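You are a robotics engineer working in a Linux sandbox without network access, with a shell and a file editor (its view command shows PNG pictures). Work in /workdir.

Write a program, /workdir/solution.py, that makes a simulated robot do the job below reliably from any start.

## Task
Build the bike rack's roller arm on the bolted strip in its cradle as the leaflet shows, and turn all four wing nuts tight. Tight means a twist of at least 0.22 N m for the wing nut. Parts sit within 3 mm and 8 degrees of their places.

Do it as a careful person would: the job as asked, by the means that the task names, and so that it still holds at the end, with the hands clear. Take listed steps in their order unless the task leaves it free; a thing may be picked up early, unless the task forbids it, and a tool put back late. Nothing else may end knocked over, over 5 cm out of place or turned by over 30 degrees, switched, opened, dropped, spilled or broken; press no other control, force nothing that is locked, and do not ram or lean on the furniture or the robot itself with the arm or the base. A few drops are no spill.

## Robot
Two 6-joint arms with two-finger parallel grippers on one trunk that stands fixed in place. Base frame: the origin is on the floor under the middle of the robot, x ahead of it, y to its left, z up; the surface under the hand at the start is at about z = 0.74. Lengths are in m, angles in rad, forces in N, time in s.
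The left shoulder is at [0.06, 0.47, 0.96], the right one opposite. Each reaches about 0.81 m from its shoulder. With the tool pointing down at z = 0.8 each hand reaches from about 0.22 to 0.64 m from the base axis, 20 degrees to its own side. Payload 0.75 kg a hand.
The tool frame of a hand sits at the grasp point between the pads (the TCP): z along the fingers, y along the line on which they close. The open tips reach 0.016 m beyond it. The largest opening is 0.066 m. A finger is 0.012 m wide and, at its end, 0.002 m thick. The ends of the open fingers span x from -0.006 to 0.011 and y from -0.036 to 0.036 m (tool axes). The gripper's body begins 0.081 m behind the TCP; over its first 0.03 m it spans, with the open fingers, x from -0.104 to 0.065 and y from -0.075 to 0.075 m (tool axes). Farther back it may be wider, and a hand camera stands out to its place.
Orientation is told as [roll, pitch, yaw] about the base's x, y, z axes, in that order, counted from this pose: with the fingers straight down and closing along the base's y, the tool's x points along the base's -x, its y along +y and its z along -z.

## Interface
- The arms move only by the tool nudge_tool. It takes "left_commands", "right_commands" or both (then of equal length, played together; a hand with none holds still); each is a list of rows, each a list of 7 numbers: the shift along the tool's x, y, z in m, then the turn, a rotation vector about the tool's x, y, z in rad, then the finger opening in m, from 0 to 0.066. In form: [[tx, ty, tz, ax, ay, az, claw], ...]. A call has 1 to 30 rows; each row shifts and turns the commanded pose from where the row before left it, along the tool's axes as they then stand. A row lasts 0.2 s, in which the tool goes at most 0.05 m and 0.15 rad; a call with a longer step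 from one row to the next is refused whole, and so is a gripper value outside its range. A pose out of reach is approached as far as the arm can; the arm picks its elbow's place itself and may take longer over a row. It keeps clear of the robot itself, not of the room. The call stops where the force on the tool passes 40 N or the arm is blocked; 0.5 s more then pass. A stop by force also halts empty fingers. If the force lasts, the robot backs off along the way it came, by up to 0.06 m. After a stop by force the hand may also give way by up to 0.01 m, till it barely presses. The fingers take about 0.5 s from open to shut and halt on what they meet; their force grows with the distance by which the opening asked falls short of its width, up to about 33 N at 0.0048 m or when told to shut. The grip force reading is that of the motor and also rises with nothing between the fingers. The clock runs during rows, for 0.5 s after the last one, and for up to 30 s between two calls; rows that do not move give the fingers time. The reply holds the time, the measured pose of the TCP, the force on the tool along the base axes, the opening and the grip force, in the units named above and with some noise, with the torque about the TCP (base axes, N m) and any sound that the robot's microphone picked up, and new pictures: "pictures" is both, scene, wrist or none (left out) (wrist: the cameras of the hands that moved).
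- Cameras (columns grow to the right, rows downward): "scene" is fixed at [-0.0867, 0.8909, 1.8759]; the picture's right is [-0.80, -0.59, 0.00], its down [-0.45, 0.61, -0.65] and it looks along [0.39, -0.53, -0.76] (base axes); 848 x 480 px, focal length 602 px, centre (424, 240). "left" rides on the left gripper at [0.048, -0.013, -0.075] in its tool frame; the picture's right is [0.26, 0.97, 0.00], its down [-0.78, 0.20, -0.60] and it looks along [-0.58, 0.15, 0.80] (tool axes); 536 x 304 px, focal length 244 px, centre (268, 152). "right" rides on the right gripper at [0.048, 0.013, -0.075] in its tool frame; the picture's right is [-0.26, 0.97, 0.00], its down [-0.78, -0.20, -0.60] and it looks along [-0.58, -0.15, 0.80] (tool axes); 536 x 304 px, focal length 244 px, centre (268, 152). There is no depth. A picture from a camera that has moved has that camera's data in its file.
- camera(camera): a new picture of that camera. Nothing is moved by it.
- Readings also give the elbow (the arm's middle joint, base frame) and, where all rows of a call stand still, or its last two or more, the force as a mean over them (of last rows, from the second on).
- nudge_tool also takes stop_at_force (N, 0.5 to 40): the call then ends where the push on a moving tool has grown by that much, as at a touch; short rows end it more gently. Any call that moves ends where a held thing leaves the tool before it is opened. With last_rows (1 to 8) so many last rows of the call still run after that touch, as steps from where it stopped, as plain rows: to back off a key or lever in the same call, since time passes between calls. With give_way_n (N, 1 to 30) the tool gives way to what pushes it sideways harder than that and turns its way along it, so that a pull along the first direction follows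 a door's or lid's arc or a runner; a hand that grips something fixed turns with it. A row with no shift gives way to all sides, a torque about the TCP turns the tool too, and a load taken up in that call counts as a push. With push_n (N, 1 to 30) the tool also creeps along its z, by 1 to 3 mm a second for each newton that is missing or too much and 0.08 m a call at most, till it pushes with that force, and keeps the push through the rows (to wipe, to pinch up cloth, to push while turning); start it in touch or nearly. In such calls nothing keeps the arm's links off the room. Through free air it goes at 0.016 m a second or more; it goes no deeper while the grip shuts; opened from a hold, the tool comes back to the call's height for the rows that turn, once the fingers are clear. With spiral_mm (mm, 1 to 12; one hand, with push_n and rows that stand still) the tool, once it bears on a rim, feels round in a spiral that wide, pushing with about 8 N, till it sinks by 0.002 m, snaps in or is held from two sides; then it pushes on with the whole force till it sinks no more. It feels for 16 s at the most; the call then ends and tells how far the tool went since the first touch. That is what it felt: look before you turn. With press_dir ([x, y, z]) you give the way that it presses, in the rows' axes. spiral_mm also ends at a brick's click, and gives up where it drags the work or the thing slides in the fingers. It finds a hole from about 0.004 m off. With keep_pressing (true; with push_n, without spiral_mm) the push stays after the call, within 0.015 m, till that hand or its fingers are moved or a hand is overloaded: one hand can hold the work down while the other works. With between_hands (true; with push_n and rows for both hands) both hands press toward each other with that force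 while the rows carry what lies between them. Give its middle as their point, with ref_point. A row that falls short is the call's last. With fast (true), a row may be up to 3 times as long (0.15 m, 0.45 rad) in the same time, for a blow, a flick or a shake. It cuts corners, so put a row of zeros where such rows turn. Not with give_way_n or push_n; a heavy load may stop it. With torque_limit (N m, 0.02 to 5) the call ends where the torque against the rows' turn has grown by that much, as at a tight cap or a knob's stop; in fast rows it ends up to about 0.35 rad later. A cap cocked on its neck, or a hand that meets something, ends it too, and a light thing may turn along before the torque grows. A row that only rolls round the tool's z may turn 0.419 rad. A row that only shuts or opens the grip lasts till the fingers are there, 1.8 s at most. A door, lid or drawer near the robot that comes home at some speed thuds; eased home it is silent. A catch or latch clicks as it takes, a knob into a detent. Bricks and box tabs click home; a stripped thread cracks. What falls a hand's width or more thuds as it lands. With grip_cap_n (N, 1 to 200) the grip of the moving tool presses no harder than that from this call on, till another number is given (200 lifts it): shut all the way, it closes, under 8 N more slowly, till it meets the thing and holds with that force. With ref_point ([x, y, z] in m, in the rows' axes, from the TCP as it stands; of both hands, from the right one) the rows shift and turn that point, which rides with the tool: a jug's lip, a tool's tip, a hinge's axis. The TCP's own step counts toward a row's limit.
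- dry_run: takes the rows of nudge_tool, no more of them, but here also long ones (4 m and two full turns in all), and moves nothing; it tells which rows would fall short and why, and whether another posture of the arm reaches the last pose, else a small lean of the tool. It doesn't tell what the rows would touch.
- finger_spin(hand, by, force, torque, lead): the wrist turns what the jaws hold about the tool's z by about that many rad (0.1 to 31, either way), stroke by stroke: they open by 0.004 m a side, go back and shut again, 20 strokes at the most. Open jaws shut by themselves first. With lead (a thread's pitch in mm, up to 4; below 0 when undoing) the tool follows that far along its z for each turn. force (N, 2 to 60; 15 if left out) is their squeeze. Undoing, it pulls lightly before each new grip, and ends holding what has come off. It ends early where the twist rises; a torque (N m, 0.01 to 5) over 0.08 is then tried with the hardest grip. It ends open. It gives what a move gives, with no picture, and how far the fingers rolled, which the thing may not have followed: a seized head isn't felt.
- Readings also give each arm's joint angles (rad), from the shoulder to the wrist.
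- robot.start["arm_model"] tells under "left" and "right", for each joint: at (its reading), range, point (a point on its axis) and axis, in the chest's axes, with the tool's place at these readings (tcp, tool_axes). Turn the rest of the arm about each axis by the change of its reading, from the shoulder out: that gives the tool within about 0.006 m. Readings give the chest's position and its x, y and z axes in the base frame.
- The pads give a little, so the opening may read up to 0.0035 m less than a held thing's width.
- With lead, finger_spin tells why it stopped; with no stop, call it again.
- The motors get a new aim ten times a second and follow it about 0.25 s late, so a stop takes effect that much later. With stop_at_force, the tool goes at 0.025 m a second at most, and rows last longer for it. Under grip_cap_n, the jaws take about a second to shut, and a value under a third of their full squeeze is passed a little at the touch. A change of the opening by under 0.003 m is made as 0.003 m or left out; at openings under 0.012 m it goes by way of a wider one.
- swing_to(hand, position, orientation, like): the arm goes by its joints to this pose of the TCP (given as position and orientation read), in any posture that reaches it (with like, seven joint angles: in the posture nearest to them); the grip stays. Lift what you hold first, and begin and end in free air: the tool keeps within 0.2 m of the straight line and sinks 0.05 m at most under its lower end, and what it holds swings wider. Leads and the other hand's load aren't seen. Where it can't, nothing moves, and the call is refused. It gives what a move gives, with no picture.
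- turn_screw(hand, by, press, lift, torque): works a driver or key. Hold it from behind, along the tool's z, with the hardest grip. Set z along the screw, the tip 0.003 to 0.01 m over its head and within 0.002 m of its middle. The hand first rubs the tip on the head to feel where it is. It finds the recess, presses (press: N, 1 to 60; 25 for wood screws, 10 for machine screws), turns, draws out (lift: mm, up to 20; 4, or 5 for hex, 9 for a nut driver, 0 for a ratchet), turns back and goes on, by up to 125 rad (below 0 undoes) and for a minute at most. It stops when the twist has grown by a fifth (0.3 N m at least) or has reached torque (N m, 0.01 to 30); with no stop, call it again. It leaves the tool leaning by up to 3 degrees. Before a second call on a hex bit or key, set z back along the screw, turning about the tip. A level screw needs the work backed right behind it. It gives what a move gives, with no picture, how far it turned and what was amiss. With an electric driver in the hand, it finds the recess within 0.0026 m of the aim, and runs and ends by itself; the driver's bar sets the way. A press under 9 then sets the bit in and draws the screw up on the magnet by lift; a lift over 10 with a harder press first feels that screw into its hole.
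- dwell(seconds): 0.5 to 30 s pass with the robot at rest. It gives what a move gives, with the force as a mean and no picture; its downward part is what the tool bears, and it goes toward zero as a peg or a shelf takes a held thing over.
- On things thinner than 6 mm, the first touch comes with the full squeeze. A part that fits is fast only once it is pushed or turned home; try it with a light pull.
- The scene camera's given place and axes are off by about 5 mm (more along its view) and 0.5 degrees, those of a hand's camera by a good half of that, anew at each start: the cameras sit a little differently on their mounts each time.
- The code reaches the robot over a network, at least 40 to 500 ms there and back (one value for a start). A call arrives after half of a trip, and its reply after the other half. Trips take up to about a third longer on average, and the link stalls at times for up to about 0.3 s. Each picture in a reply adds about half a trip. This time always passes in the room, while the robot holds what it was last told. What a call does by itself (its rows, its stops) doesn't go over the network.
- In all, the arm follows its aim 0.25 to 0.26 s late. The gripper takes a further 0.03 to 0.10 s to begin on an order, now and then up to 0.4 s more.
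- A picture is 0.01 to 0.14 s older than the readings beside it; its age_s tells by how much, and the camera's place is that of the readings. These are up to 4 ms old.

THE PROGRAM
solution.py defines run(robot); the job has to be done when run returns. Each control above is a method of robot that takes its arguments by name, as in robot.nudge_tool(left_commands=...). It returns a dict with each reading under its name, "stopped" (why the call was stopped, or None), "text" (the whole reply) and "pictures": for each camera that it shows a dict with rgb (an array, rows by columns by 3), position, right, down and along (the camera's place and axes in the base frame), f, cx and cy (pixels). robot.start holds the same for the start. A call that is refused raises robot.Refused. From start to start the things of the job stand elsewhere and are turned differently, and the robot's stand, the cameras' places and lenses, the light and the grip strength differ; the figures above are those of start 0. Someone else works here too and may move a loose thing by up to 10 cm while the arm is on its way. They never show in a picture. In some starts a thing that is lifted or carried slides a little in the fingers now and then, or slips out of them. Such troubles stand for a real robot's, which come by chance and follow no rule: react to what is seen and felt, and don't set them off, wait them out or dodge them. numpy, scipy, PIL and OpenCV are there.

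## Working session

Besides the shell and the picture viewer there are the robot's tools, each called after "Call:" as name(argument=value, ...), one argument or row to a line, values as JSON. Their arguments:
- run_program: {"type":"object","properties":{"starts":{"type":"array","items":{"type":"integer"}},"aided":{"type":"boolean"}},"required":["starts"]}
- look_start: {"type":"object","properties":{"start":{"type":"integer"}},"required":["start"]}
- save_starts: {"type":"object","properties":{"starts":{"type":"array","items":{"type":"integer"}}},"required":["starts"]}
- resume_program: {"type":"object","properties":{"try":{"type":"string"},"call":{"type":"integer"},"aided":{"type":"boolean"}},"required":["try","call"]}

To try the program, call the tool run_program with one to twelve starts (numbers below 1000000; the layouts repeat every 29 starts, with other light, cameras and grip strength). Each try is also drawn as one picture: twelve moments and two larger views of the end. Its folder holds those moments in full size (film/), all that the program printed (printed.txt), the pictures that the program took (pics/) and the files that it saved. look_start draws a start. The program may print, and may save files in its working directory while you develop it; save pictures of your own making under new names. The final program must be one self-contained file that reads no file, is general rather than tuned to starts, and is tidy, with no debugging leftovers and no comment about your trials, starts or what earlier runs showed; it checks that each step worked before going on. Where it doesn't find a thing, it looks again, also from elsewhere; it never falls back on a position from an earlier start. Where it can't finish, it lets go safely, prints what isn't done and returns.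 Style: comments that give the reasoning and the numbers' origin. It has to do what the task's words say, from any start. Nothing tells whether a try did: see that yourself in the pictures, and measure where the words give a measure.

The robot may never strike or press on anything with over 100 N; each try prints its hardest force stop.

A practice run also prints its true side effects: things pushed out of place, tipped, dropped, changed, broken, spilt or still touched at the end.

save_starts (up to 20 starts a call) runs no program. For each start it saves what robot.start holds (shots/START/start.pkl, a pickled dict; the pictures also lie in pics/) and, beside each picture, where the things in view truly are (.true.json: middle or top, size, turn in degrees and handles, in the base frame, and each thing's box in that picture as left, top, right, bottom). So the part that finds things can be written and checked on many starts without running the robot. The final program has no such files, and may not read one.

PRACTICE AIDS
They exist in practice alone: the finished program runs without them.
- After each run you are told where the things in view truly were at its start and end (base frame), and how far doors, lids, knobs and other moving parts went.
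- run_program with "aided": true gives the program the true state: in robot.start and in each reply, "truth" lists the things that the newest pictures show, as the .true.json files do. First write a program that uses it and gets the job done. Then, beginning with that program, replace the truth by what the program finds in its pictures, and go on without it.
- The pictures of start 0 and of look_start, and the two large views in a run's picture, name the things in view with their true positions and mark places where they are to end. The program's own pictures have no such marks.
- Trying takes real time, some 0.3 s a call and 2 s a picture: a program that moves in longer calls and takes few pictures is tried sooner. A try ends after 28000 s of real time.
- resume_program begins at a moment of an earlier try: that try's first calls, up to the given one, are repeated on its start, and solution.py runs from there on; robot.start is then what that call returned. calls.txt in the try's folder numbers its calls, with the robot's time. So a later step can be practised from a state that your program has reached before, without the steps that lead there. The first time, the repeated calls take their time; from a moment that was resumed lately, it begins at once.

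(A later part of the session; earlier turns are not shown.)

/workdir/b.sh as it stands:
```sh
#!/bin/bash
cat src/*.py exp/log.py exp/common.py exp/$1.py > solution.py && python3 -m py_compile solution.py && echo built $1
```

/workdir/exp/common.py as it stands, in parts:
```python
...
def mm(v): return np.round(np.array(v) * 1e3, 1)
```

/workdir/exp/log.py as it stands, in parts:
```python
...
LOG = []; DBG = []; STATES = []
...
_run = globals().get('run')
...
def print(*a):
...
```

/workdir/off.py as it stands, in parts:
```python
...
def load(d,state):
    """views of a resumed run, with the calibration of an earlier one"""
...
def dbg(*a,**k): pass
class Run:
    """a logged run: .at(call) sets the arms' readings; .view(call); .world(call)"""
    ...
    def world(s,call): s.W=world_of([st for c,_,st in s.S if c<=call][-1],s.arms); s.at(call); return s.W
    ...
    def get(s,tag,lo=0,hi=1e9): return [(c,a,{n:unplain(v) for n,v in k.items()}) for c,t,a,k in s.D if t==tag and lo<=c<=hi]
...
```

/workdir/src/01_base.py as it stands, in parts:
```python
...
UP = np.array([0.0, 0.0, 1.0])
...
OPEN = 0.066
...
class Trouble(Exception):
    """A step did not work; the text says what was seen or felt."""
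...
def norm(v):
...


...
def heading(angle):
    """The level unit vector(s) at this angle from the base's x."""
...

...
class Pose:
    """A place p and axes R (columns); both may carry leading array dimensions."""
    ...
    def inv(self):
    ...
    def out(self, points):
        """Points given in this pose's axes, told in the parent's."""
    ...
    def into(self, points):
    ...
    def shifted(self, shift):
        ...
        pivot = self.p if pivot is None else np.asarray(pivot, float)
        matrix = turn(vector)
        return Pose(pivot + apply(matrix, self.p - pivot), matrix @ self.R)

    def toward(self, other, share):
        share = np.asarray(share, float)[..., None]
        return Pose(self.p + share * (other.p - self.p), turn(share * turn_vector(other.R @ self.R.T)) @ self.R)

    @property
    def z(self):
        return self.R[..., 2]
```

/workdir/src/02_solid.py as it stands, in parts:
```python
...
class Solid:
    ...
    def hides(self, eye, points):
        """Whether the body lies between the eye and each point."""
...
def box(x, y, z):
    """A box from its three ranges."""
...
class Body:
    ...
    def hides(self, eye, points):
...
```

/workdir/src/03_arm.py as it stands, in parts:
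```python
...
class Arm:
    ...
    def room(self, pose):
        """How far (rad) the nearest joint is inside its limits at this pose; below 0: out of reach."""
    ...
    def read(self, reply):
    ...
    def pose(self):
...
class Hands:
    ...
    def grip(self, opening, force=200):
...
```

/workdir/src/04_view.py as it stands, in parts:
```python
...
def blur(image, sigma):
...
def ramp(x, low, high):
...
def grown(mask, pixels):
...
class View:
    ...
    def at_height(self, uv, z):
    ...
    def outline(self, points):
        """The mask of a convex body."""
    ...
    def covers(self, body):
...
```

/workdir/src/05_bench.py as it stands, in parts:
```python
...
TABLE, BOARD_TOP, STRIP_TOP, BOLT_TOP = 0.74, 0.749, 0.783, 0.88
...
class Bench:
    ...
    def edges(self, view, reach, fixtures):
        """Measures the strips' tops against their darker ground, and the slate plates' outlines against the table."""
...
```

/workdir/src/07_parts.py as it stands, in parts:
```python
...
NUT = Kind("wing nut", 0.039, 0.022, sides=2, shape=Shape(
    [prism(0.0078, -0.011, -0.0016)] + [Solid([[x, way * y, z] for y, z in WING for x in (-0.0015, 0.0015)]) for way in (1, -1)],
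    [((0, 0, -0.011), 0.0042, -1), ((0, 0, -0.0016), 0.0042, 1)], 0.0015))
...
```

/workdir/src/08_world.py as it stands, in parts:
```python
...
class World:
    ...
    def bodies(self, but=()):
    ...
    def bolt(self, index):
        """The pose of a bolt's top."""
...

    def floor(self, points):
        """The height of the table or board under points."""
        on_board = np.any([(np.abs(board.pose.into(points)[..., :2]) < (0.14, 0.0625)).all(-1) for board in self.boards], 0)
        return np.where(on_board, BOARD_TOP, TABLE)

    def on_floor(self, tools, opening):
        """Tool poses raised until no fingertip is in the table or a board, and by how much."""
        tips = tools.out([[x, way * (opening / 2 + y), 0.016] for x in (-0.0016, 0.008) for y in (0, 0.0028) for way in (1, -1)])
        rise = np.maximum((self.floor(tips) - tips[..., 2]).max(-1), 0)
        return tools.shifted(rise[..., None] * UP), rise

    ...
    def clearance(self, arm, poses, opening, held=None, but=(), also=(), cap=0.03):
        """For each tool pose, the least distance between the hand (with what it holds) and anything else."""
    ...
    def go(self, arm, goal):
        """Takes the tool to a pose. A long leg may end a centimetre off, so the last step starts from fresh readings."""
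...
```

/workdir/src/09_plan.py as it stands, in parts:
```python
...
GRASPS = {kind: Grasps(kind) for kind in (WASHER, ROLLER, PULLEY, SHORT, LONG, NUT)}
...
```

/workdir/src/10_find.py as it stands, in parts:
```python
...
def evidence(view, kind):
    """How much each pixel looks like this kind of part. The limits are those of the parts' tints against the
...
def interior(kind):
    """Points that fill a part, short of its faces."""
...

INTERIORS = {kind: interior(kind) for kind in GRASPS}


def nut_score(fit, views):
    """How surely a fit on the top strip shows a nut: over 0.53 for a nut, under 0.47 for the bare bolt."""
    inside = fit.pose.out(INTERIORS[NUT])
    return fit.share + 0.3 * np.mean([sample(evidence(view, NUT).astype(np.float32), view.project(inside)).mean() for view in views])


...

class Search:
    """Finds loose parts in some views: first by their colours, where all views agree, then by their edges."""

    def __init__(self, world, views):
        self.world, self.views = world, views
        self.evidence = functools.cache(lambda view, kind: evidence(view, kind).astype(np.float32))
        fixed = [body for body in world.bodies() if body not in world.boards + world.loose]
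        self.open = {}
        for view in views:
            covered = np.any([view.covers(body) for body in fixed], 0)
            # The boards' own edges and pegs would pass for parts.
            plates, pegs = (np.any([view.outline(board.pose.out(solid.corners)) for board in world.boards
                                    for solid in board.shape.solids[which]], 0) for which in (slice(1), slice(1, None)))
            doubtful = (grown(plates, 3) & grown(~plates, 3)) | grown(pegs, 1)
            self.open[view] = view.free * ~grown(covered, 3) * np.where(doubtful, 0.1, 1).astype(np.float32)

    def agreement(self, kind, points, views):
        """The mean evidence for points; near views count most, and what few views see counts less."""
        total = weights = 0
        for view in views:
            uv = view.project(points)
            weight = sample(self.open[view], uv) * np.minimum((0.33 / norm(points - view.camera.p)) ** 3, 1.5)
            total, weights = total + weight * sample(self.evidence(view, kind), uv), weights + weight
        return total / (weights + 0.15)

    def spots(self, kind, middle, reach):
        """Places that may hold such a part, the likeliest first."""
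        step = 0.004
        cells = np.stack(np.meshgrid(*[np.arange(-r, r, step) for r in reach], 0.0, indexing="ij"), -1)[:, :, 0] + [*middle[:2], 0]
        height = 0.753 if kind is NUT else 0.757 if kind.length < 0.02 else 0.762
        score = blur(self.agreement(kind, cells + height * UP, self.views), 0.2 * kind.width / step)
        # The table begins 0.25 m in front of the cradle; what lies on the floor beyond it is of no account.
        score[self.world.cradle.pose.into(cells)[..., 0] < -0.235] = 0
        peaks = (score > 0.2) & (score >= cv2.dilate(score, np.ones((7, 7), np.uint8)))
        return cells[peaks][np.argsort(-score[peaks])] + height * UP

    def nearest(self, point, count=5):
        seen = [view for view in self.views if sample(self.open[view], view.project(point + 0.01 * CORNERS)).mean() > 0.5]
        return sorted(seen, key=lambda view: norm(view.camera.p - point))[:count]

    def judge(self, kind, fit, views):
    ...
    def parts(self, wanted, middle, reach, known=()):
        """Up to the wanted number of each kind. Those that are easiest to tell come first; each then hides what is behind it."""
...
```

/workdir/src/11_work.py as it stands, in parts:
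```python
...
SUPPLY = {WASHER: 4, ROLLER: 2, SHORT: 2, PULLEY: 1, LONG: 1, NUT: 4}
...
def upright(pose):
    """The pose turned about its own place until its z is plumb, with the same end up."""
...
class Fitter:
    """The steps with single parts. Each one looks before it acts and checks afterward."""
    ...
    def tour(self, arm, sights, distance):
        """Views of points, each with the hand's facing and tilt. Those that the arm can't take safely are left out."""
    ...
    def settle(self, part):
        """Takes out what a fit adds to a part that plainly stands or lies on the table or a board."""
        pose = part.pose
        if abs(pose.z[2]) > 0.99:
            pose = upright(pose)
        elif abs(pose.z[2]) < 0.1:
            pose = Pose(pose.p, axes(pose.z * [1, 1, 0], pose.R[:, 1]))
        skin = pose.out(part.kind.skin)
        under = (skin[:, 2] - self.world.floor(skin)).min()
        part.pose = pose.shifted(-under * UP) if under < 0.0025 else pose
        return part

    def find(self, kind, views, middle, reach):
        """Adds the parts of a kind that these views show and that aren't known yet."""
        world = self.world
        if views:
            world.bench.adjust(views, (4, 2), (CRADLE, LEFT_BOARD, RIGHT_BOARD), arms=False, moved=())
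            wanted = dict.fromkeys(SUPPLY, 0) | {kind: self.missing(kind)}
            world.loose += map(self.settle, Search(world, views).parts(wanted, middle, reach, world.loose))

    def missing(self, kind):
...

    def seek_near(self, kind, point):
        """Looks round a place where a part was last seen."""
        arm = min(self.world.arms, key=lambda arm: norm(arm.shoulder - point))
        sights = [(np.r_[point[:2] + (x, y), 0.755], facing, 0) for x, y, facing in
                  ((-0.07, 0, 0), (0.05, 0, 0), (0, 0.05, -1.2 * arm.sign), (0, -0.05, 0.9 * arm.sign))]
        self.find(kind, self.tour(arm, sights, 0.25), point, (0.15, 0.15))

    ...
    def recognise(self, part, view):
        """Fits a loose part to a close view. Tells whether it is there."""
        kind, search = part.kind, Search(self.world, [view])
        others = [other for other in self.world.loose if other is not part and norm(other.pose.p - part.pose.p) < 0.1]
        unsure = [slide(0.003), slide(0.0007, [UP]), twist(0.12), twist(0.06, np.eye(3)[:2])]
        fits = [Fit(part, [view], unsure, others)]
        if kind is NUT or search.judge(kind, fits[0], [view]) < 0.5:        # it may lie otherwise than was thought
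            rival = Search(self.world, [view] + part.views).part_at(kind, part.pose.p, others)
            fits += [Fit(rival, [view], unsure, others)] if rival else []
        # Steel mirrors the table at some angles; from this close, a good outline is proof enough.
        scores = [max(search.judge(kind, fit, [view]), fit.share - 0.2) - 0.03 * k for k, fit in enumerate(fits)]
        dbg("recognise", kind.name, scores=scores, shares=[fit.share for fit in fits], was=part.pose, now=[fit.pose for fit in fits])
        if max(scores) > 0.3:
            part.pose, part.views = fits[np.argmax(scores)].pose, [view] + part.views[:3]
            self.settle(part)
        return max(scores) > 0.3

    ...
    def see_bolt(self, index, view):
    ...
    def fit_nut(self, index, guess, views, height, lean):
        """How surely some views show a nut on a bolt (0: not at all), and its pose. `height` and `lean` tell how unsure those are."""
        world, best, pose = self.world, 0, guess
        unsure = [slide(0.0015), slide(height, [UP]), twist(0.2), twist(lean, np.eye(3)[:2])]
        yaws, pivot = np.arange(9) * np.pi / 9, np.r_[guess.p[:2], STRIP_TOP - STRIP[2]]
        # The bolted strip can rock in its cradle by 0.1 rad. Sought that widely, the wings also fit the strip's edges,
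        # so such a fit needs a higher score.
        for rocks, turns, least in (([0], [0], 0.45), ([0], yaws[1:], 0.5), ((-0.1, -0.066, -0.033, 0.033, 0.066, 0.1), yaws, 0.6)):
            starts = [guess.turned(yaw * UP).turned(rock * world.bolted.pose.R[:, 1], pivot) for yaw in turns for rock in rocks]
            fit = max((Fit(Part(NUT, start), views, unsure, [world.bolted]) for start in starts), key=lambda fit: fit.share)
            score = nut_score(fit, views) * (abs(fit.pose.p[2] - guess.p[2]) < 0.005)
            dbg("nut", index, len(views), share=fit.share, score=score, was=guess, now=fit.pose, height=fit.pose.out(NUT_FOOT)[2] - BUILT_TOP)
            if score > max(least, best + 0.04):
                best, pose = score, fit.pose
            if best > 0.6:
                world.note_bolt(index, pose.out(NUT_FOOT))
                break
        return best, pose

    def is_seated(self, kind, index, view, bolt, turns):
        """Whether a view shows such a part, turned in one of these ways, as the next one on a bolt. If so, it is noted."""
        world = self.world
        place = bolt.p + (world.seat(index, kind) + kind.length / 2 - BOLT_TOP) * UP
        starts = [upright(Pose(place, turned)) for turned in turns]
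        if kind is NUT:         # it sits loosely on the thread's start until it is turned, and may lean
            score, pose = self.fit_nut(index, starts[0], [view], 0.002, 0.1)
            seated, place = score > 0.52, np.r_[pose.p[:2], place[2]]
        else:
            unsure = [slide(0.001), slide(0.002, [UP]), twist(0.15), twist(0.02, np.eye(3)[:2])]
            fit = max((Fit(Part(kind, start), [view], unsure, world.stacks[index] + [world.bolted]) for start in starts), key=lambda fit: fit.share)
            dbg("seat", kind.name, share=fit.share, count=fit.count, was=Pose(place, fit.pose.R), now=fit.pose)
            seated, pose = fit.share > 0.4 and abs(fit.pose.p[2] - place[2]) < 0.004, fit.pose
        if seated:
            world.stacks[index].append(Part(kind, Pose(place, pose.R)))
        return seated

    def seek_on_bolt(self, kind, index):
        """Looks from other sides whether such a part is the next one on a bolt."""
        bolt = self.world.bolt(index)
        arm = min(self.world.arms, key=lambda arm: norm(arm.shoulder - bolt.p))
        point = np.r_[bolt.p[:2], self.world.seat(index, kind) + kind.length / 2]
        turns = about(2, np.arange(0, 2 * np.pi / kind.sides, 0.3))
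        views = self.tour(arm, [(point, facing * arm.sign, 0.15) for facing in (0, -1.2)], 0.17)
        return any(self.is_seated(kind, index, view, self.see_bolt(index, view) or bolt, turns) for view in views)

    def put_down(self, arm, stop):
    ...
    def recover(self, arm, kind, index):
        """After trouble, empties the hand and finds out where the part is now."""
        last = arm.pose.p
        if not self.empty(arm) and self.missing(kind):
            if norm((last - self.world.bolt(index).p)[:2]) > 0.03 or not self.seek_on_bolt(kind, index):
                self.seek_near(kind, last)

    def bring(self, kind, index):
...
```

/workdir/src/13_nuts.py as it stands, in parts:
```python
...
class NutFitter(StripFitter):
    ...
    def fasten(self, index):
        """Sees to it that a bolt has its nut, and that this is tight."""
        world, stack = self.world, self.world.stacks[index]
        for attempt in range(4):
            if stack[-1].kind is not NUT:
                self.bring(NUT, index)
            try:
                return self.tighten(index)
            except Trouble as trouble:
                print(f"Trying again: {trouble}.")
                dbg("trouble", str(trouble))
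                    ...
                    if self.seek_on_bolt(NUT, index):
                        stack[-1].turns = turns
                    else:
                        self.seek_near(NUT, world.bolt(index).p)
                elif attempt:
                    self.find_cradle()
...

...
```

```bash
cd /workdir; python3 - <<'E'
p='src/08_world.py'
s=open(p).read()
a=s.index('    def floor(self'); b=s.index('    def on_floor')
s=s[:a]+'''    def shelves(self):
        """What a part may lie on, besides the table. The first solid of each is a flat box."""
        return self.boards + [self.rest, self.cradle, self.bolted, self.top_strip]

    def floor(self, points):
        """The height of the table or shelf under points. One that is over 15 mm above a point does not count."""
        height = np.full(points.shape[:-1], TABLE)
        for body in self.shelves():
            corner = body.shape.solids[0].corners.max(0)
            top = body.pose.p[2] + corner[2]
            over = (np.abs(body.pose.into(points)[..., :2]) < corner[:2]).all(-1) & (points[..., 2] > top - 0.015)
            height = np.maximum(height, top * over)
        return height

'''+s[b:]
s=s.replace('"""Tool poses raised until no fingertip is in the table or a board, and by how much."""','"""Tool poses raised until no fingertip is in the table or a shelf, and by how much."""')
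open(p,'w').write(s)

p='src/10_find.py'
s=open(p).read()
a=s.index('class Search:'); b=s.index('    def agreement(')
s=s[:a]+'''class Search:
    """Finds loose parts in some views: first by their colours, where all views agree, then by their edges.
    It covers the table and the boards or, with `raised`, the cradle and the strips, where a dropped part may land."""

    def __init__(self, world, views, raised=False):
        self.world, self.views, self.raised = world, views, raised
        self.evidence = functools.cache(lambda view, kind: (evidence(view, kind) * self.unlike[view]).astype(np.float32))
        fixed = [body for body in world.bodies() if body not in world.boards + world.loose]
        self.open, self.unlike = {}, dict.fromkeys(views, 1)
        for view in views:
            covered = np.any([view.covers(body) for body in fixed], 0)
            # The boards' own edges and pegs would pass for parts.
            plates, pegs = (np.any([view.outline(board.pose.out(solid.corners)) for board in world.boards
                                    for solid in board.shape.solids[which]], 0) for which in (slice(1), slice(1, None)))
            doubtful = (grown(plates, 3) & grown(~plates, 3)) | grown(pegs, 1)
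            self.open[view] = view.free * ~grown(covered, 3) * np.where(doubtful, 0.1, 1).astype(np.float32)
            for shelf in world.shelves()[2:] if raised else ():
                self.open_shelf(view, shelf, fixed)

    def open_shelf(self, view, shelf, fixed):
        """Adds the bare top of a shelf to what a view shows. Only what differs from its own colour counts there."""
        corners = shelf.pose.out(shelf.shape.solids[0].corners)
        top = corners[:, 2].max()
        face = view.outline(corners[corners[:, 2] > top - 0.003]) & (view.free > 0)
        points = view.at_height(np.argwhere(face)[:, ::-1], top + 0.001)
        face[face] = ~np.any([body.hides(view.camera.p, points) for body in fixed], 0)
        face = ~grown(~face, 3)
        tints = np.dstack([2 * view.blue, view.light])
        own = blur(tints * face[..., None], 30) / (blur(face, 30)[..., None] + 1e-6)
        self.open[view][face] = 1
        self.unlike[view] = np.where(face, ramp(blur(norm(tints - own), 1), 0.15, 0.4), self.unlike[view])

'''+s[b:]
a=s.index('        height = 0.753 if kind is NUT'); b=s.index('    def nearest(')
s=s[:a]+'''        floor = self.world.floor(cells + UP)
        cells[..., 2] = np.maximum(floor, BOARD_TOP) + (0.004 + 0.004 * self.raised if kind is NUT else 0.008 if kind.length < 0.02 else 0.013)
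        if not self.raised:
            cells[..., 2] -= np.maximum(floor - BOARD_TOP, 0)
        score = blur(self.agreement(kind, cells, self.views) * ((floor > BOARD_TOP + 0.001) | (not self.raised)), 0.2 * kind.width / step)
        # The table begins 0.25 m in front of the cradle; what lies on the floor beyond it is of no account.
        score[self.world.cradle.pose.into(cells)[..., 0] < -0.235] = 0
        peaks = (score > 0.2) & (score >= cv2.dilate(score, np.ones((7, 7), np.uint8)))
        return cells[peaks][np.argsort(-score[peaks])]

'''+s[b:]
open(p,'w').write(s)
E
cat > t86.py <<'E'
from off import *
R=Run('031_start27'); W=R.world(760); W.loose=[p for p in W.loose if p.pose.p[1]>0]
print([ (t['centre'],t.get('tilt')) for t in R.L[762][2]['truth'] if t['name']=='wing nut'])
V=[R.view(i) for i in (759,762,771+0*1) if R.L[i][2].get('pictures')]; 
t=time.time(); S=Search(W,V,True); print(time.time()-t)
print(S.spots(NUT,W.bolt(3).p,(.15,.15)))
P=S.parts(dict.fromkeys(SUPPLY,0)|{NUT:1},W.bolt(3).p,(.15,.15),W.loose); print([(p.pose.p,p.pose.z,p.score) for p in P],time.time()-t)
g=lambda a:np.dstack([np.uint8(255*a)]*3)
cv2.imwrite('pics/v.png',np.vstack([np.hstack([v.rgb[...,::-1],g(S.evidence(v,NUT)*S.open[v]*.8+.2*S.open[v])]) for v in V]))
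E
python3 t86.py
```

```text
[([0.428, 0.519, 0.757], 90), ([0.254, 0.527, 0.756], 90), ([0.42, -0.134, 0.881], 0), ([0.419, 0.323, 0.879], 0)]
1.4961950778961182
[[ 0.416  -0.1362  0.877 ]]
[(array([ 0.4142, -0.1348,  0.88  ]), array([0.0242, 0.0191, 0.9995]), np.float64(0.6061073062101923))] 3.0116889476776123
```

View /workdir/pics/v.png

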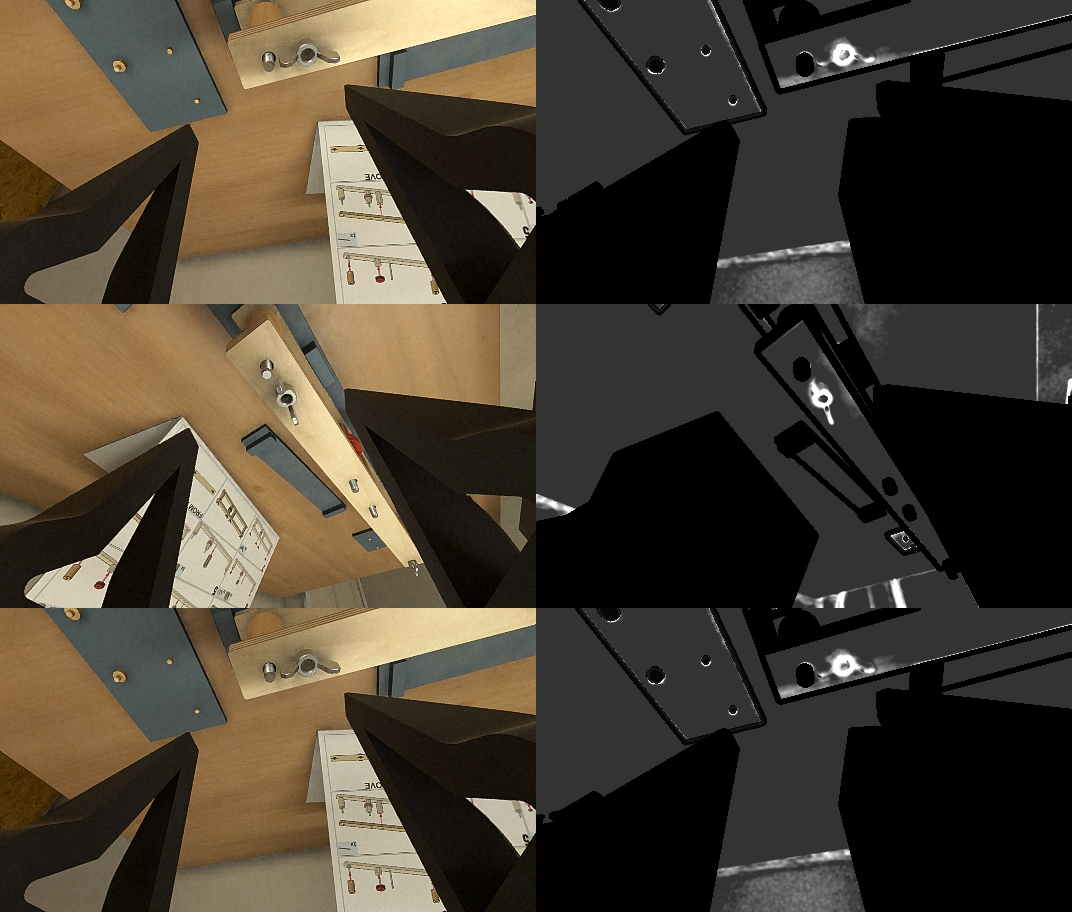

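```bash
cd /workdir; cat > t87.py <<'E'
from off import *
import sys,collections
res=collections.defaultdict(list)
for d in sorted(sum([glob.glob('runs/%s*'%a) for a in sys.argv[1:]],[])):
    L=pickle.load(open(d+'/log.pkl','rb')); D,_=pickle.load(open(d+'/dbg.pkl','rb')); G=collections.defaultdict(list); first=set()
    for c,t,a,k in D:
        if t=='nut': G[c,a[0],a[1]].append(k)
    for (c,i,n),ks in G.items():
        k=max(ks,key=lambda k:k['score']); p=ks[0]['was'][1]
        T=[x for x in L[c][2].get('truth') or [] if x['name']=='wing nut' and x['centre'][2]>.87]
        on=any(norm((x['centre']-p)[:2])<.018 and x['tilt']<25 for x in T) and '031_start27' not in d or (c<750 and '031_start27' in d)
        kind='first' if (i not in first) else 'n%d'%n
        if on: first.add(i)
        res[on,kind].append((round(k['score'],2),round(k['share'],2),d[5:],c))
for key,v in res.items():
    v=sorted(v); print(key,len(v),'score pct',np.percentile([x[0] for x in v],[0,2,10,50,100]),'share',np.percentile([x[1] for x in v],[0,2,10,50,100])); print('   ',v[:5] if key[0] else v[-5:])
E
python3 t87.py 029 030 031
```

```text
(True, 'first') 61 score pct [0.7   0.732 0.75  0.81  1.03 ] share [0.47  0.494 0.52  0.6   0.74 ]
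    [(np.float64(0.7), np.float64(0.47), '030_start14', 538), (np.float64(0.73), np.float64(0.52), '030_start16', 718), (np.float64(0.74), np.float64(0.49), '031_start23', 772), (np.float64(0.74), np.float64(0.52), '031_start23', 1029), (np.float64(0.75), np.float64(0.52), '031_start24', 515)]
(True, 'n1') 840 score pct [0.43 0.62 0.68 0.78 0.96] share [0.23   0.4178 0.47   0.56   0.72  ]
    [(np.float64(0.43), np.float64(0.23), '030_start12', 1571), (np.float64(0.57), np.float64(0.47), '031_start26', 701), (np.float64(0.58), np.float64(0.47), '031_start27', 669), (np.float64(0.59), np.float64(0.44), '031_start21', 608), (np.float64(0.59), np.float64(0.45), '031_start21', 641)]
(True, 'n2') 840 score pct [0.   0.6  0.66 0.74 0.9 ] share [0.33 0.39 0.43 0.51 0.65]
    [(np.float64(0.0), np.float64(0.51), '030_start12', 1582), (np.float64(0.52), np.float64(0.33), '030_start12', 1573), (np.float64(0.57), np.float64(0.37), '031_start21', 610), (np.float64(0.57), np.float64(0.38), '031_start21', 588), (np.float64(0.57), np.float64(0.38), '031_start21', 1340)]
(False, 'first') 13 score pct [0.39   0.3924 0.4    0.47   0.6   ] share [0.26   0.2648 0.28   0.35   0.39  ]
    [(np.float64(0.57), np.float64(0.35), '031_start27', 774), (np.float64(0.57), np.float64(0.36), '031_start27', 786), (np.float64(0.57), np.float64(0.36), '031_start27', 810), (np.float64(0.57), np.float64(0.39), '031_start27', 802), (np.float64(0.6), np.float64(0.37), '031_start27', 798)]
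```

```bash
cd /workdir; python3 - <<'E'
def sub(p,pairs):
    s=open(p).read()
    for a,b in pairs:
        assert s.count(a)==1,(p,a,s.count(a))
        s=s.replace(a,b)
    open(p,'w').write(s)
sub('src/08_world.py',[('''    def shelves(self):
        """What a part may lie on, besides the table. The first solid of each is a flat box."""
        return self.boards + [self.rest, self.cradle, self.bolted, self.top_strip]
''','''    @property
    def shelves(self):
        """What a dropped part may land on, besides the table and the boards. The first solid of each is a flat box."""
        return [self.cradle, self.bolted, self.top_strip]

    def on_shelf(self, points):
        return self.floor(points) > BOARD_TOP + 0.001
'''),('for body in self.shelves():','for body in self.boards + self.shelves:'),
('The height of the table or shelf under points. One that is over 15 mm above a point does not count.','The height of the table, board or shelf under points. One that is over 15 mm above a point does not count.'),
('is in the table or a shelf, and','is in the floor under it, and')])
s=open('src/10_find.py').read()
a=s.index('        floor = self.world.floor(cells + UP)'); b=s.index('        # The table begins')
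s=s[:a]+'''        floor = self.world.floor(cells + UP) if self.raised else (TABLE + BOARD_TOP) / 2
        cells[..., 2] = floor + (0.0085 if kind is NUT else 0.0125 if kind.length < 0.02 else 0.0175)
        score = self.agreement(kind, cells, self.views) * (self.world.on_shelf(cells) if self.raised else 1)
        score = blur(score, 0.2 * kind.width / step)
'''+s[b:]
open('src/10_find.py','w').write(s)
sub('src/10_find.py',[('world.shelves()[2:] if','world.shelves if'),
('''"""How surely a fit on the top strip shows a nut: over 0.53 for a nut, under 0.47 for the bare bolt."""''','''"""How surely a fit on the top strip shows a nut: mostly 0.65 to 0.9 for a nut, and under 0.5 for the bare bolt."""'''),
('''INTERIORS = {kind: interior(kind) for kind in GRASPS}
''','''INTERIORS = {kind: interior(kind) for kind in GRASPS}
SURE_NUT = 0.64         # a bare bolt with a loose nut against it scores up to 0.6
''')])
sub('src/11_work.py',[('''        part.pose = pose.shifted(-under * UP) if under < 0.0025 else pose''','''        part.pose = pose.shifted(-under * UP) if -0.006 < under < 0.0025 else pose'''),
('that plainly stands or lies on the table or a board.','that plainly stands or lies on something level.'),
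('''            wanted = dict.fromkeys(SUPPLY, 0) | {kind: self.missing(kind)}
            world.loose += map(self.settle, Search(world, views).parts(wanted, middle, reach, world.loose))
''','''        for raised in (False, True):
            if views and self.missing(kind):
                wanted = dict.fromkeys(SUPPLY, 0) | {kind: self.missing(kind)}
                world.loose += map(self.settle, Search(world, views, raised).parts(wanted, middle, reach, world.loose))
'''),
('''        kind, search = part.kind, Search(self.world, [view])
''','''        kind, raised = part.kind, self.world.on_shelf(part.pose.p)
        search = Search(self.world, [view], raised)
'''),
('Search(self.world, [view] + part.views).part_at','Search(self.world, [view] + part.views, raised).part_at'),
('            if best > 0.6:','            if best > SURE_NUT:'),
('score > 0.52, np.r_','score > SURE_NUT, np.r_'),
('''        """Looks from other sides whether such a part is the next one on a bolt."""''','''        """Looks from other sides whether such a part is the next one on a bolt. If not, it may have fallen beside it."""'''),
('''        return any(self.is_seated(kind, index, view, self.see_bolt(index, view) or bolt, turns) for view in views)
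''','''        if any(self.is_seated(kind, index, view, self.see_bolt(index, view) or bolt, turns) for view in views):
            return True
        self.seek_near(kind, bolt.p, views)
        return False
'''),
('''    def seek_near(self, kind, point):
        """Looks round a place where a part was last seen."""''','''    def seek_near(self, kind, point, views=()):
        """Looks round a place where a part was last seen, adding to the views that there are of it."""'''),
('self.find(kind, self.tour(arm, sights, 0.25), point, (0.15, 0.15))','self.find(kind, [*views, *self.tour(arm, sights, 0.25)], point, (0.15, 0.15))'),
('''            if norm((last - self.world.bolt(index).p)[:2]) > 0.03 or not self.seek_on_bolt(kind, index):
                self.seek_near(kind, last)
''','''            if norm((last - self.world.bolt(index).p)[:2]) < 0.03:
                self.seek_on_bolt(kind, index)
            else:
                self.seek_near(kind, last)
'''),
])
sub('src/13_nuts.py',[('''                        stack[-1].turns = turns
                    else:
                        self.seek_near(NUT, world.bolt(index).p)
''','''                        stack[-1].turns = turns
''')])
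E
grep -n "seek_on_bolt\|seek_near" src/*.py; cat exp/e18.py; ls exp; cat src/12_strip.py
```

```text
src/11_work.py:69:    def seek_near(self, kind, point, views=()):
src/11_work.py:138:        self.seek_near(part.kind, part.pose.p)
src/11_work.py:372:        if not self.is_seated(kind, index, look(arm), bolt, [turned]) and not self.seek_on_bolt(kind, index):
src/11_work.py:418:    def seek_on_bolt(self, kind, index):
src/11_work.py:427:        self.seek_near(kind, bolt.p, views)
src/11_work.py:475:                self.seek_on_bolt(kind, index)
src/11_work.py:477:                self.seek_near(kind, last)
src/11_work.py:490:                        self.seek_on_bolt(kind, index)
src/13_nuts.py:150:                    if self.seek_on_bolt(NUT, index):
def main(robot):
    F=prepare([Arm(robot, s) for s in ('left','right')]); W=F.world
    dbg('state',W,'x'); line=''
    for first in [p for p in W.loose if p.kind is NUT]:
        nut=first; line+=' |'
        for k in range(6):
            P=Planner(W,NUT,1); move=Move(9)
            if k==0 and nut.pose.z[2]<.9: move=min((P.rescue(a,nut,9) for a in W.arms),key=lambda m:m.cost)
            if not move.part: move=P.plan([nut])
            if not move.part: line+=' none'; break
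            if not move.stop: line+=' OK'; break
            line+=' %s%d'%('W' if move.width<.02 else 'T',len(LOG))
            dbg("move", NUT.name, 1, move.arm.side, cost=move.cost, at=move.part.pose, stop=move.stop, tool=move.part.pose @ move.grasp)
            before=[p for p in W.loose if p is not nut]
            try:
                if F.take(move): F.put_down(move.arm,move.stop)
                else: line+='?'
            except Trouble as t:
                line+='!'; dbg('trouble',str(t)); F.recover(move.arm,NUT,1)
            new=[p for p in W.loose if p.kind is NUT and p not in before]
            if not new: line+=' lost'; break
            nut=new[0]
    _print(line)
base.py
common.py
common_old.py
e1.py
e10.py
e11.py
e12.py
e13.py
e14.py
e15.py
e16.py
e17.py
e18.py
e2.py
e3.py
e4.py
e5.py
e6.py
e7.py
e8.py
e9.py
full.py
log.py


# ---------------------------------------------------------------- the top strip

STRIP_OPENING = STRIP[0] + 0.018


def strip_end(strip, index):
    return strip @ Pose((0, BOLT_Y[index], 0))


def strip_grasp(world, arm, index, places, limit):
    """The best hold on one end of the top strip at all these places, and on the bolts: its cost, and the tool's pose in that
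    end's axes. The fingers close across the width, near the hole. They may lean along the strip; leaning across it,
    they hold it by two edges, which friction allows."""
    inward, along, across, flip = (np.ravel(a) for a in np.meshgrid(
        (-0.014, 0.004, 0.024, 0.045, 0.07, 0.1), np.radians(np.arange(-50, 51, 10)), np.radians(np.arange(-15, 16, 5)), (-1, 1)))
    turned = about(1, across) @ about(0, along) @ about(2, flip * np.pi / 2) @ TOOL_DOWN
    grasps = Pose(np.outer(inward, (0, -arm.sign, 0)) - apply(turned, [PAD_X, 0, 0.008]), turned)
    lying = [strip_end(place, index) @ grasps for place in places]
    built = world.bolt(index).shifted((BUILT_TOP - STRIP[2] / 2 - BOLT_TOP) * UP) @ grasps
    # The camera should look steeply down at the hole, and have it well inside its picture.
    camera = grasps @ arm.mount
    hole = camera.inv().p
    cost = (np.maximum(reach_cost(arm, lying[0], 0.01), reach_cost(arm, lying[-1], 0.14)) + reach_cost(arm, built, 0.05)
            + 0.5 * along ** 2 + 12 * across ** 2 + 6 * np.abs(inward - 0.01) + np.where(arm.room(backed(lying[0], APPROACH)) > 0, 0, NO_WAY)
            + 3 * np.maximum(angle_between(camera.p, UP) - 0.5, 0) + 5 * np.maximum(np.abs(hole[:, 1] / hole[:, 2]) - 0.45, 0))
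    best = (limit, None)
    for k in np.argsort(cost):
        if cost[k] >= best[0]:
            break
        gap = 0.01
        for poses in (lying[-1][k].shifted(np.arange(0, 0.15, 0.02)[:, None] * UP), backed(lying[0][k], [0.02, APPROACH]),
                      lying[0][k].toward(lying[-1][k], np.linspace(0, 1, 6)), built[k].shifted(np.arange(0, 0.05, 0.02)[:, None] * UP)):
            if gap > 0.003:
                gap = min(gap, world.clearance(arm, poses, STRIP_OPENING, but=[world.top_strip]).min())
        if gap > 0.003 and cost[k] + 150 * (0.01 - gap) < best[0]:
            best = (cost[k] + 150 * (0.01 - gap), grasps[k])
    return best if best[1] else (NO_WAY, None)


def plan_strip(world):
    """For both hands in their order: the arm, its end and its grasp; and the place at which the second hand takes hold.
    Where the strip lies far out and to one side, the nearer hand first slides it over its rest toward the other."""
    here, best = world.top_strip.pose, (NO_WAY, None, None)
    first, second = sorted(zip(world.arms, STRIP_ENDS), key=lambda own: norm(own[0].shoulder - strip_end(here, own[1]).p))
    skin = STRIP_SHAPE.solids[0].skin(0.008)
    # The rest's blocks are 0.135 m from its middle and 0.044 m wide, so they still carry the strip after these moves.
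    places = [(0, here)] + [(0.5 + 3 * slide, here.shifted([-0.005, -first[0].sign * slide, 0]).turned(-share * turn_vector(here.R)[2] * UP))
                            for slide in (0, 0.03, 0.06, 0.09, 0.12) for share in (0, 1)]
    for cost, place in places:
        if place is here or min(body.gap(place.out(skin), 0.01).min() for body in world.bodies([world.top_strip, world.rest])) > 0.004:
            far, far_grasp = strip_grasp(world, *second, [place], best[0] - cost - 0.2)
            near, near_grasp = strip_grasp(world, *first, [here, place], best[0] - cost - far) if far_grasp else (NO_WAY, None)
            if near_grasp:
                best = (cost + far + near, [(*first, near_grasp), (*second, far_grasp)], place)
    if best[1] is None:
        raise Trouble("the hands can't reach both ends of the top strip")
    dbg("strip plan", cost=best[0], was=here, now=best[2], turned=[np.r_[1e3 * g.p[1], np.degrees(Rotation.from_matrix(g.R @ TOOL_DOWN).as_euler("zxy"))] for _, _, g in best[1]])
    return best[1:]


class StripFitter(Fitter):
    """The top strip goes over all four bolts at once, so it takes both hands."""

    way_back = {}       # for each hand, the poses through which it has lifted the strip

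    def take_end(self, arm, index, grasp):
        """Closes a hand on its end of the top strip."""
        world, hands = self.world, Hands(arm)
        end = Part(STRIP_ENDS[index], strip_end(world.top_strip.pose, index))
        hands.grip(OPEN)
        world.go(arm, backed(end.pose @ grasp, APPROACH))
        fit = Fit(end, [look(arm)], [slide(0.005), slide(0.001, [UP]), twist(0.015)], sum(world.stacks, []))
        dbg("strip end", share=fit.share, count=fit.count, was=end.pose, now=fit.pose)
        if fit.share < 0.4:
            raise Trouble("the top strip is not where it was")
        tool = fit.pose @ grasp
        hands.grip(STRIP_OPENING)
        hands.creep([tool], tool.z)
        hands.grip(0)
        dbg("closed", width=arm.width, off=tool.into(arm.pose.p))
        if not -0.005 < arm.width - STRIP[0] < 0.004:
            raise Trouble(f"the fingers closed to {arm.width:.4f} m on the top strip")
        arm.held = Part(end.kind, arm.pose.inv() @ fit.pose)

    def take_strip(self):
        world = self.world
        self.way_back = {}
        holds, place = plan_strip(world)
        for arm, index, grasp in holds:
            self.take_end(arm, index, grasp)
            if place is not world.top_strip.pose:
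                Hands(arm).line([strip_end(place, index).shifted(0.002 * UP) @ grasp], 0.008)
                world.top_strip.pose = place
        hands = Hands(*world.arms)
        # The arms reach higher the nearer they come, so the last 20 mm are gained on the way to the bolts.
        level = (BOLT_TIP + STRIP[2] / 2 - place.p[2]) * UP
        shifts = np.array([0 * UP, 0.015 * UP, level, level + 0.02 * UP + (world.bolted.pose.p - place.p) * [0.4, 0, 0]])
        self.way_back = {arm: arm.pose.shifted(shifts) for arm in world.arms}
        for k in (1, 2, 3):
            hands.line([way[k] for way in self.way_back.values()], 0.008 if k == 1 else 0.015)

    def release_strip(self, arms):
        """Opens these hands and lifts them clear."""
        for arm in arms:
            arm.held = None
        Hands(*arms).grip(STRIP_OPENING)
        for arm in arms:
            self.rise(arm, max(arm.pose.p[2] + 0.02, self.world.top_strip.pose.p[2] + 0.04))
            Hands(arm).grip(OPEN)

    def lay_back(self):
        """After trouble, puts the top strip back on its rest with the hands that still have it."""
        world = self.world
        ways = {arm: way for arm, way in self.way_back.items() if arm.holds()}
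        for arm in world.arms:
            if arm not in ways:
                self.release_strip([arm])
        if ways:
            hands, ways = Hands(*ways), list(ways.values())
            away = norm((hands.poses[0].p - ways[0].p[0])[:2]) > 0.02
            if away:
                hands.line([Pose((*pose.p[:2], way.p[3, 2]), pose.R) for pose, way in zip(hands.poses, ways)], 0.008)
            for k in (3, 2, 1) if away else (1,):
                hands.line([way[k] for way in ways], 0.015)
            hands.lower(0.017)
            self.release_strip(hands.arms)

    def set_strip(self):
        """Takes the top strip from its rest and lowers it over the bolts."""
        world, hands = self.world, Hands(*self.world.arms)
        for attempt in range(5):
            try:
                if attempt:
                    self.lay_back()
                    world.top_strip.pose = self.find_strip(world.top_strip.pose, world.bolted.pose)[0]
                if self.cradle_lost:
                    self.find_cradle()
                self.take_strip()
                bolts, depth = self.thread(hands, list(STRIP_ENDS), [world.bolted.pose.R @ arm.held.pose.R.T for arm in world.arms])
                short = hands.lower(BOLT_TIP - depth - BUILT_TOP + STRIP[2])
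                dbg("lowered", off=short)
                if short.max() > 0.008:
                    raise Trouble("the top strip jams on the bolts")
                break
            except Trouble as trouble:
                print(f"Trying again: {trouble}.")
                dbg("trouble", str(trouble))
        else:
            raise Trouble("the top strip could not be set on the bolts")
        world.top_strip.pose = world.bolted.pose.shifted((BUILT_TOP - STRIP[2] / 2) * UP)
        world.strip_on = True
        self.release_strip(world.arms)
        for arm, index, bolt in zip(world.arms, STRIP_ENDS, bolts):
            self.check_strip(arm, index, bolt)

    def check_strip(self, arm, index, bolt):
        """The top strip is down if its end shows at the right height, with the bolt standing out of it."""
        def is_down(view):
            fit = self.fit_site(index, view, bolt, 0.002)
            dbg("strip down", share=fit.share, was=bolt, now=fit.pose)
            return fit.share > 0.35 and fit.pose.p[2] < bolt.p[2] + 0.0045

        if not is_down(look(arm)) and not any(map(is_down, self.tour(arm, [(bolt.p, facing * arm.sign, 0.15) for facing in (0, -1.2)], 0.15))):
            raise Trouble("the top strip does not lie on the spacers")
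```

```bash
cd /workdir; python3 - <<'E'
def sub(p,pairs):
    s=open(p).read()
    for a,b in pairs:
        assert s.count(a)==1,(p,a,s.count(a))
        s=s.replace(a,b)
    open(p,'w').write(s)
sub('src/11_work.py',[('''                world.loose += map(self.settle, Search(world, views, raised).parts(wanted, middle, reach, world.loose))
''','''                world.loose += [self.settle(part) for part in Search(world, views, raised).parts(wanted, middle, reach, world.loose)
                                if min(norm((part.pose.p - world.bolt(index).p)[:2]) for index in range(4)) > 0.008]
''')])
E
cat > exp/e19.py <<'E'
# recovery practice: lets go of parts beside the bolt on purpose
_thread = Fitter.thread; DROPPED = set(); RNG = np.random.default_rng()
def thread(self, hands, indices, tool_axes):
    arm = hands.arms[0]; kind = arm.held.kind; key = (kind.name, indices[0], len(self.world.stacks[indices[0]]))
    if len(indices) == 1 and key not in DROPPED:
        DROPPED.add(key)
        if kind is NUT or RNG.random() < .45:
            bolt = self.world.bolt(indices[0]).p
            for _ in range(30):
                side = RNG.uniform(.018, .042) * heading(RNG.uniform(0, 7))
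                tool = upright(Pose(bolt + side + (0.021 + kind.length / 2) * UP, tool_axes[0] @ arm.held.pose.R)) @ arm.held.pose.inv()
                if arm.room(tool) > -.03 and self.world.clearance(arm, tool[None], arm.width, arm.held)[0] > .005: break
            self.world.go(arm, tool); arm.held = None; hands.grip(OPEN); hands.grip(0)
            raise Trouble('DROP %s %s at %d' % (kind.name, mm(side)[:2], len(LOG)))
    return _thread(self, hands, indices, tool_axes)
Fitter.thread = thread
def tighten(self, index):
    self.world.stacks[index][-1].turns = 3
NutFitter.tighten = tighten
def main(robot): _run(robot)
E
./b.sh e19
```

```text
built e19
```

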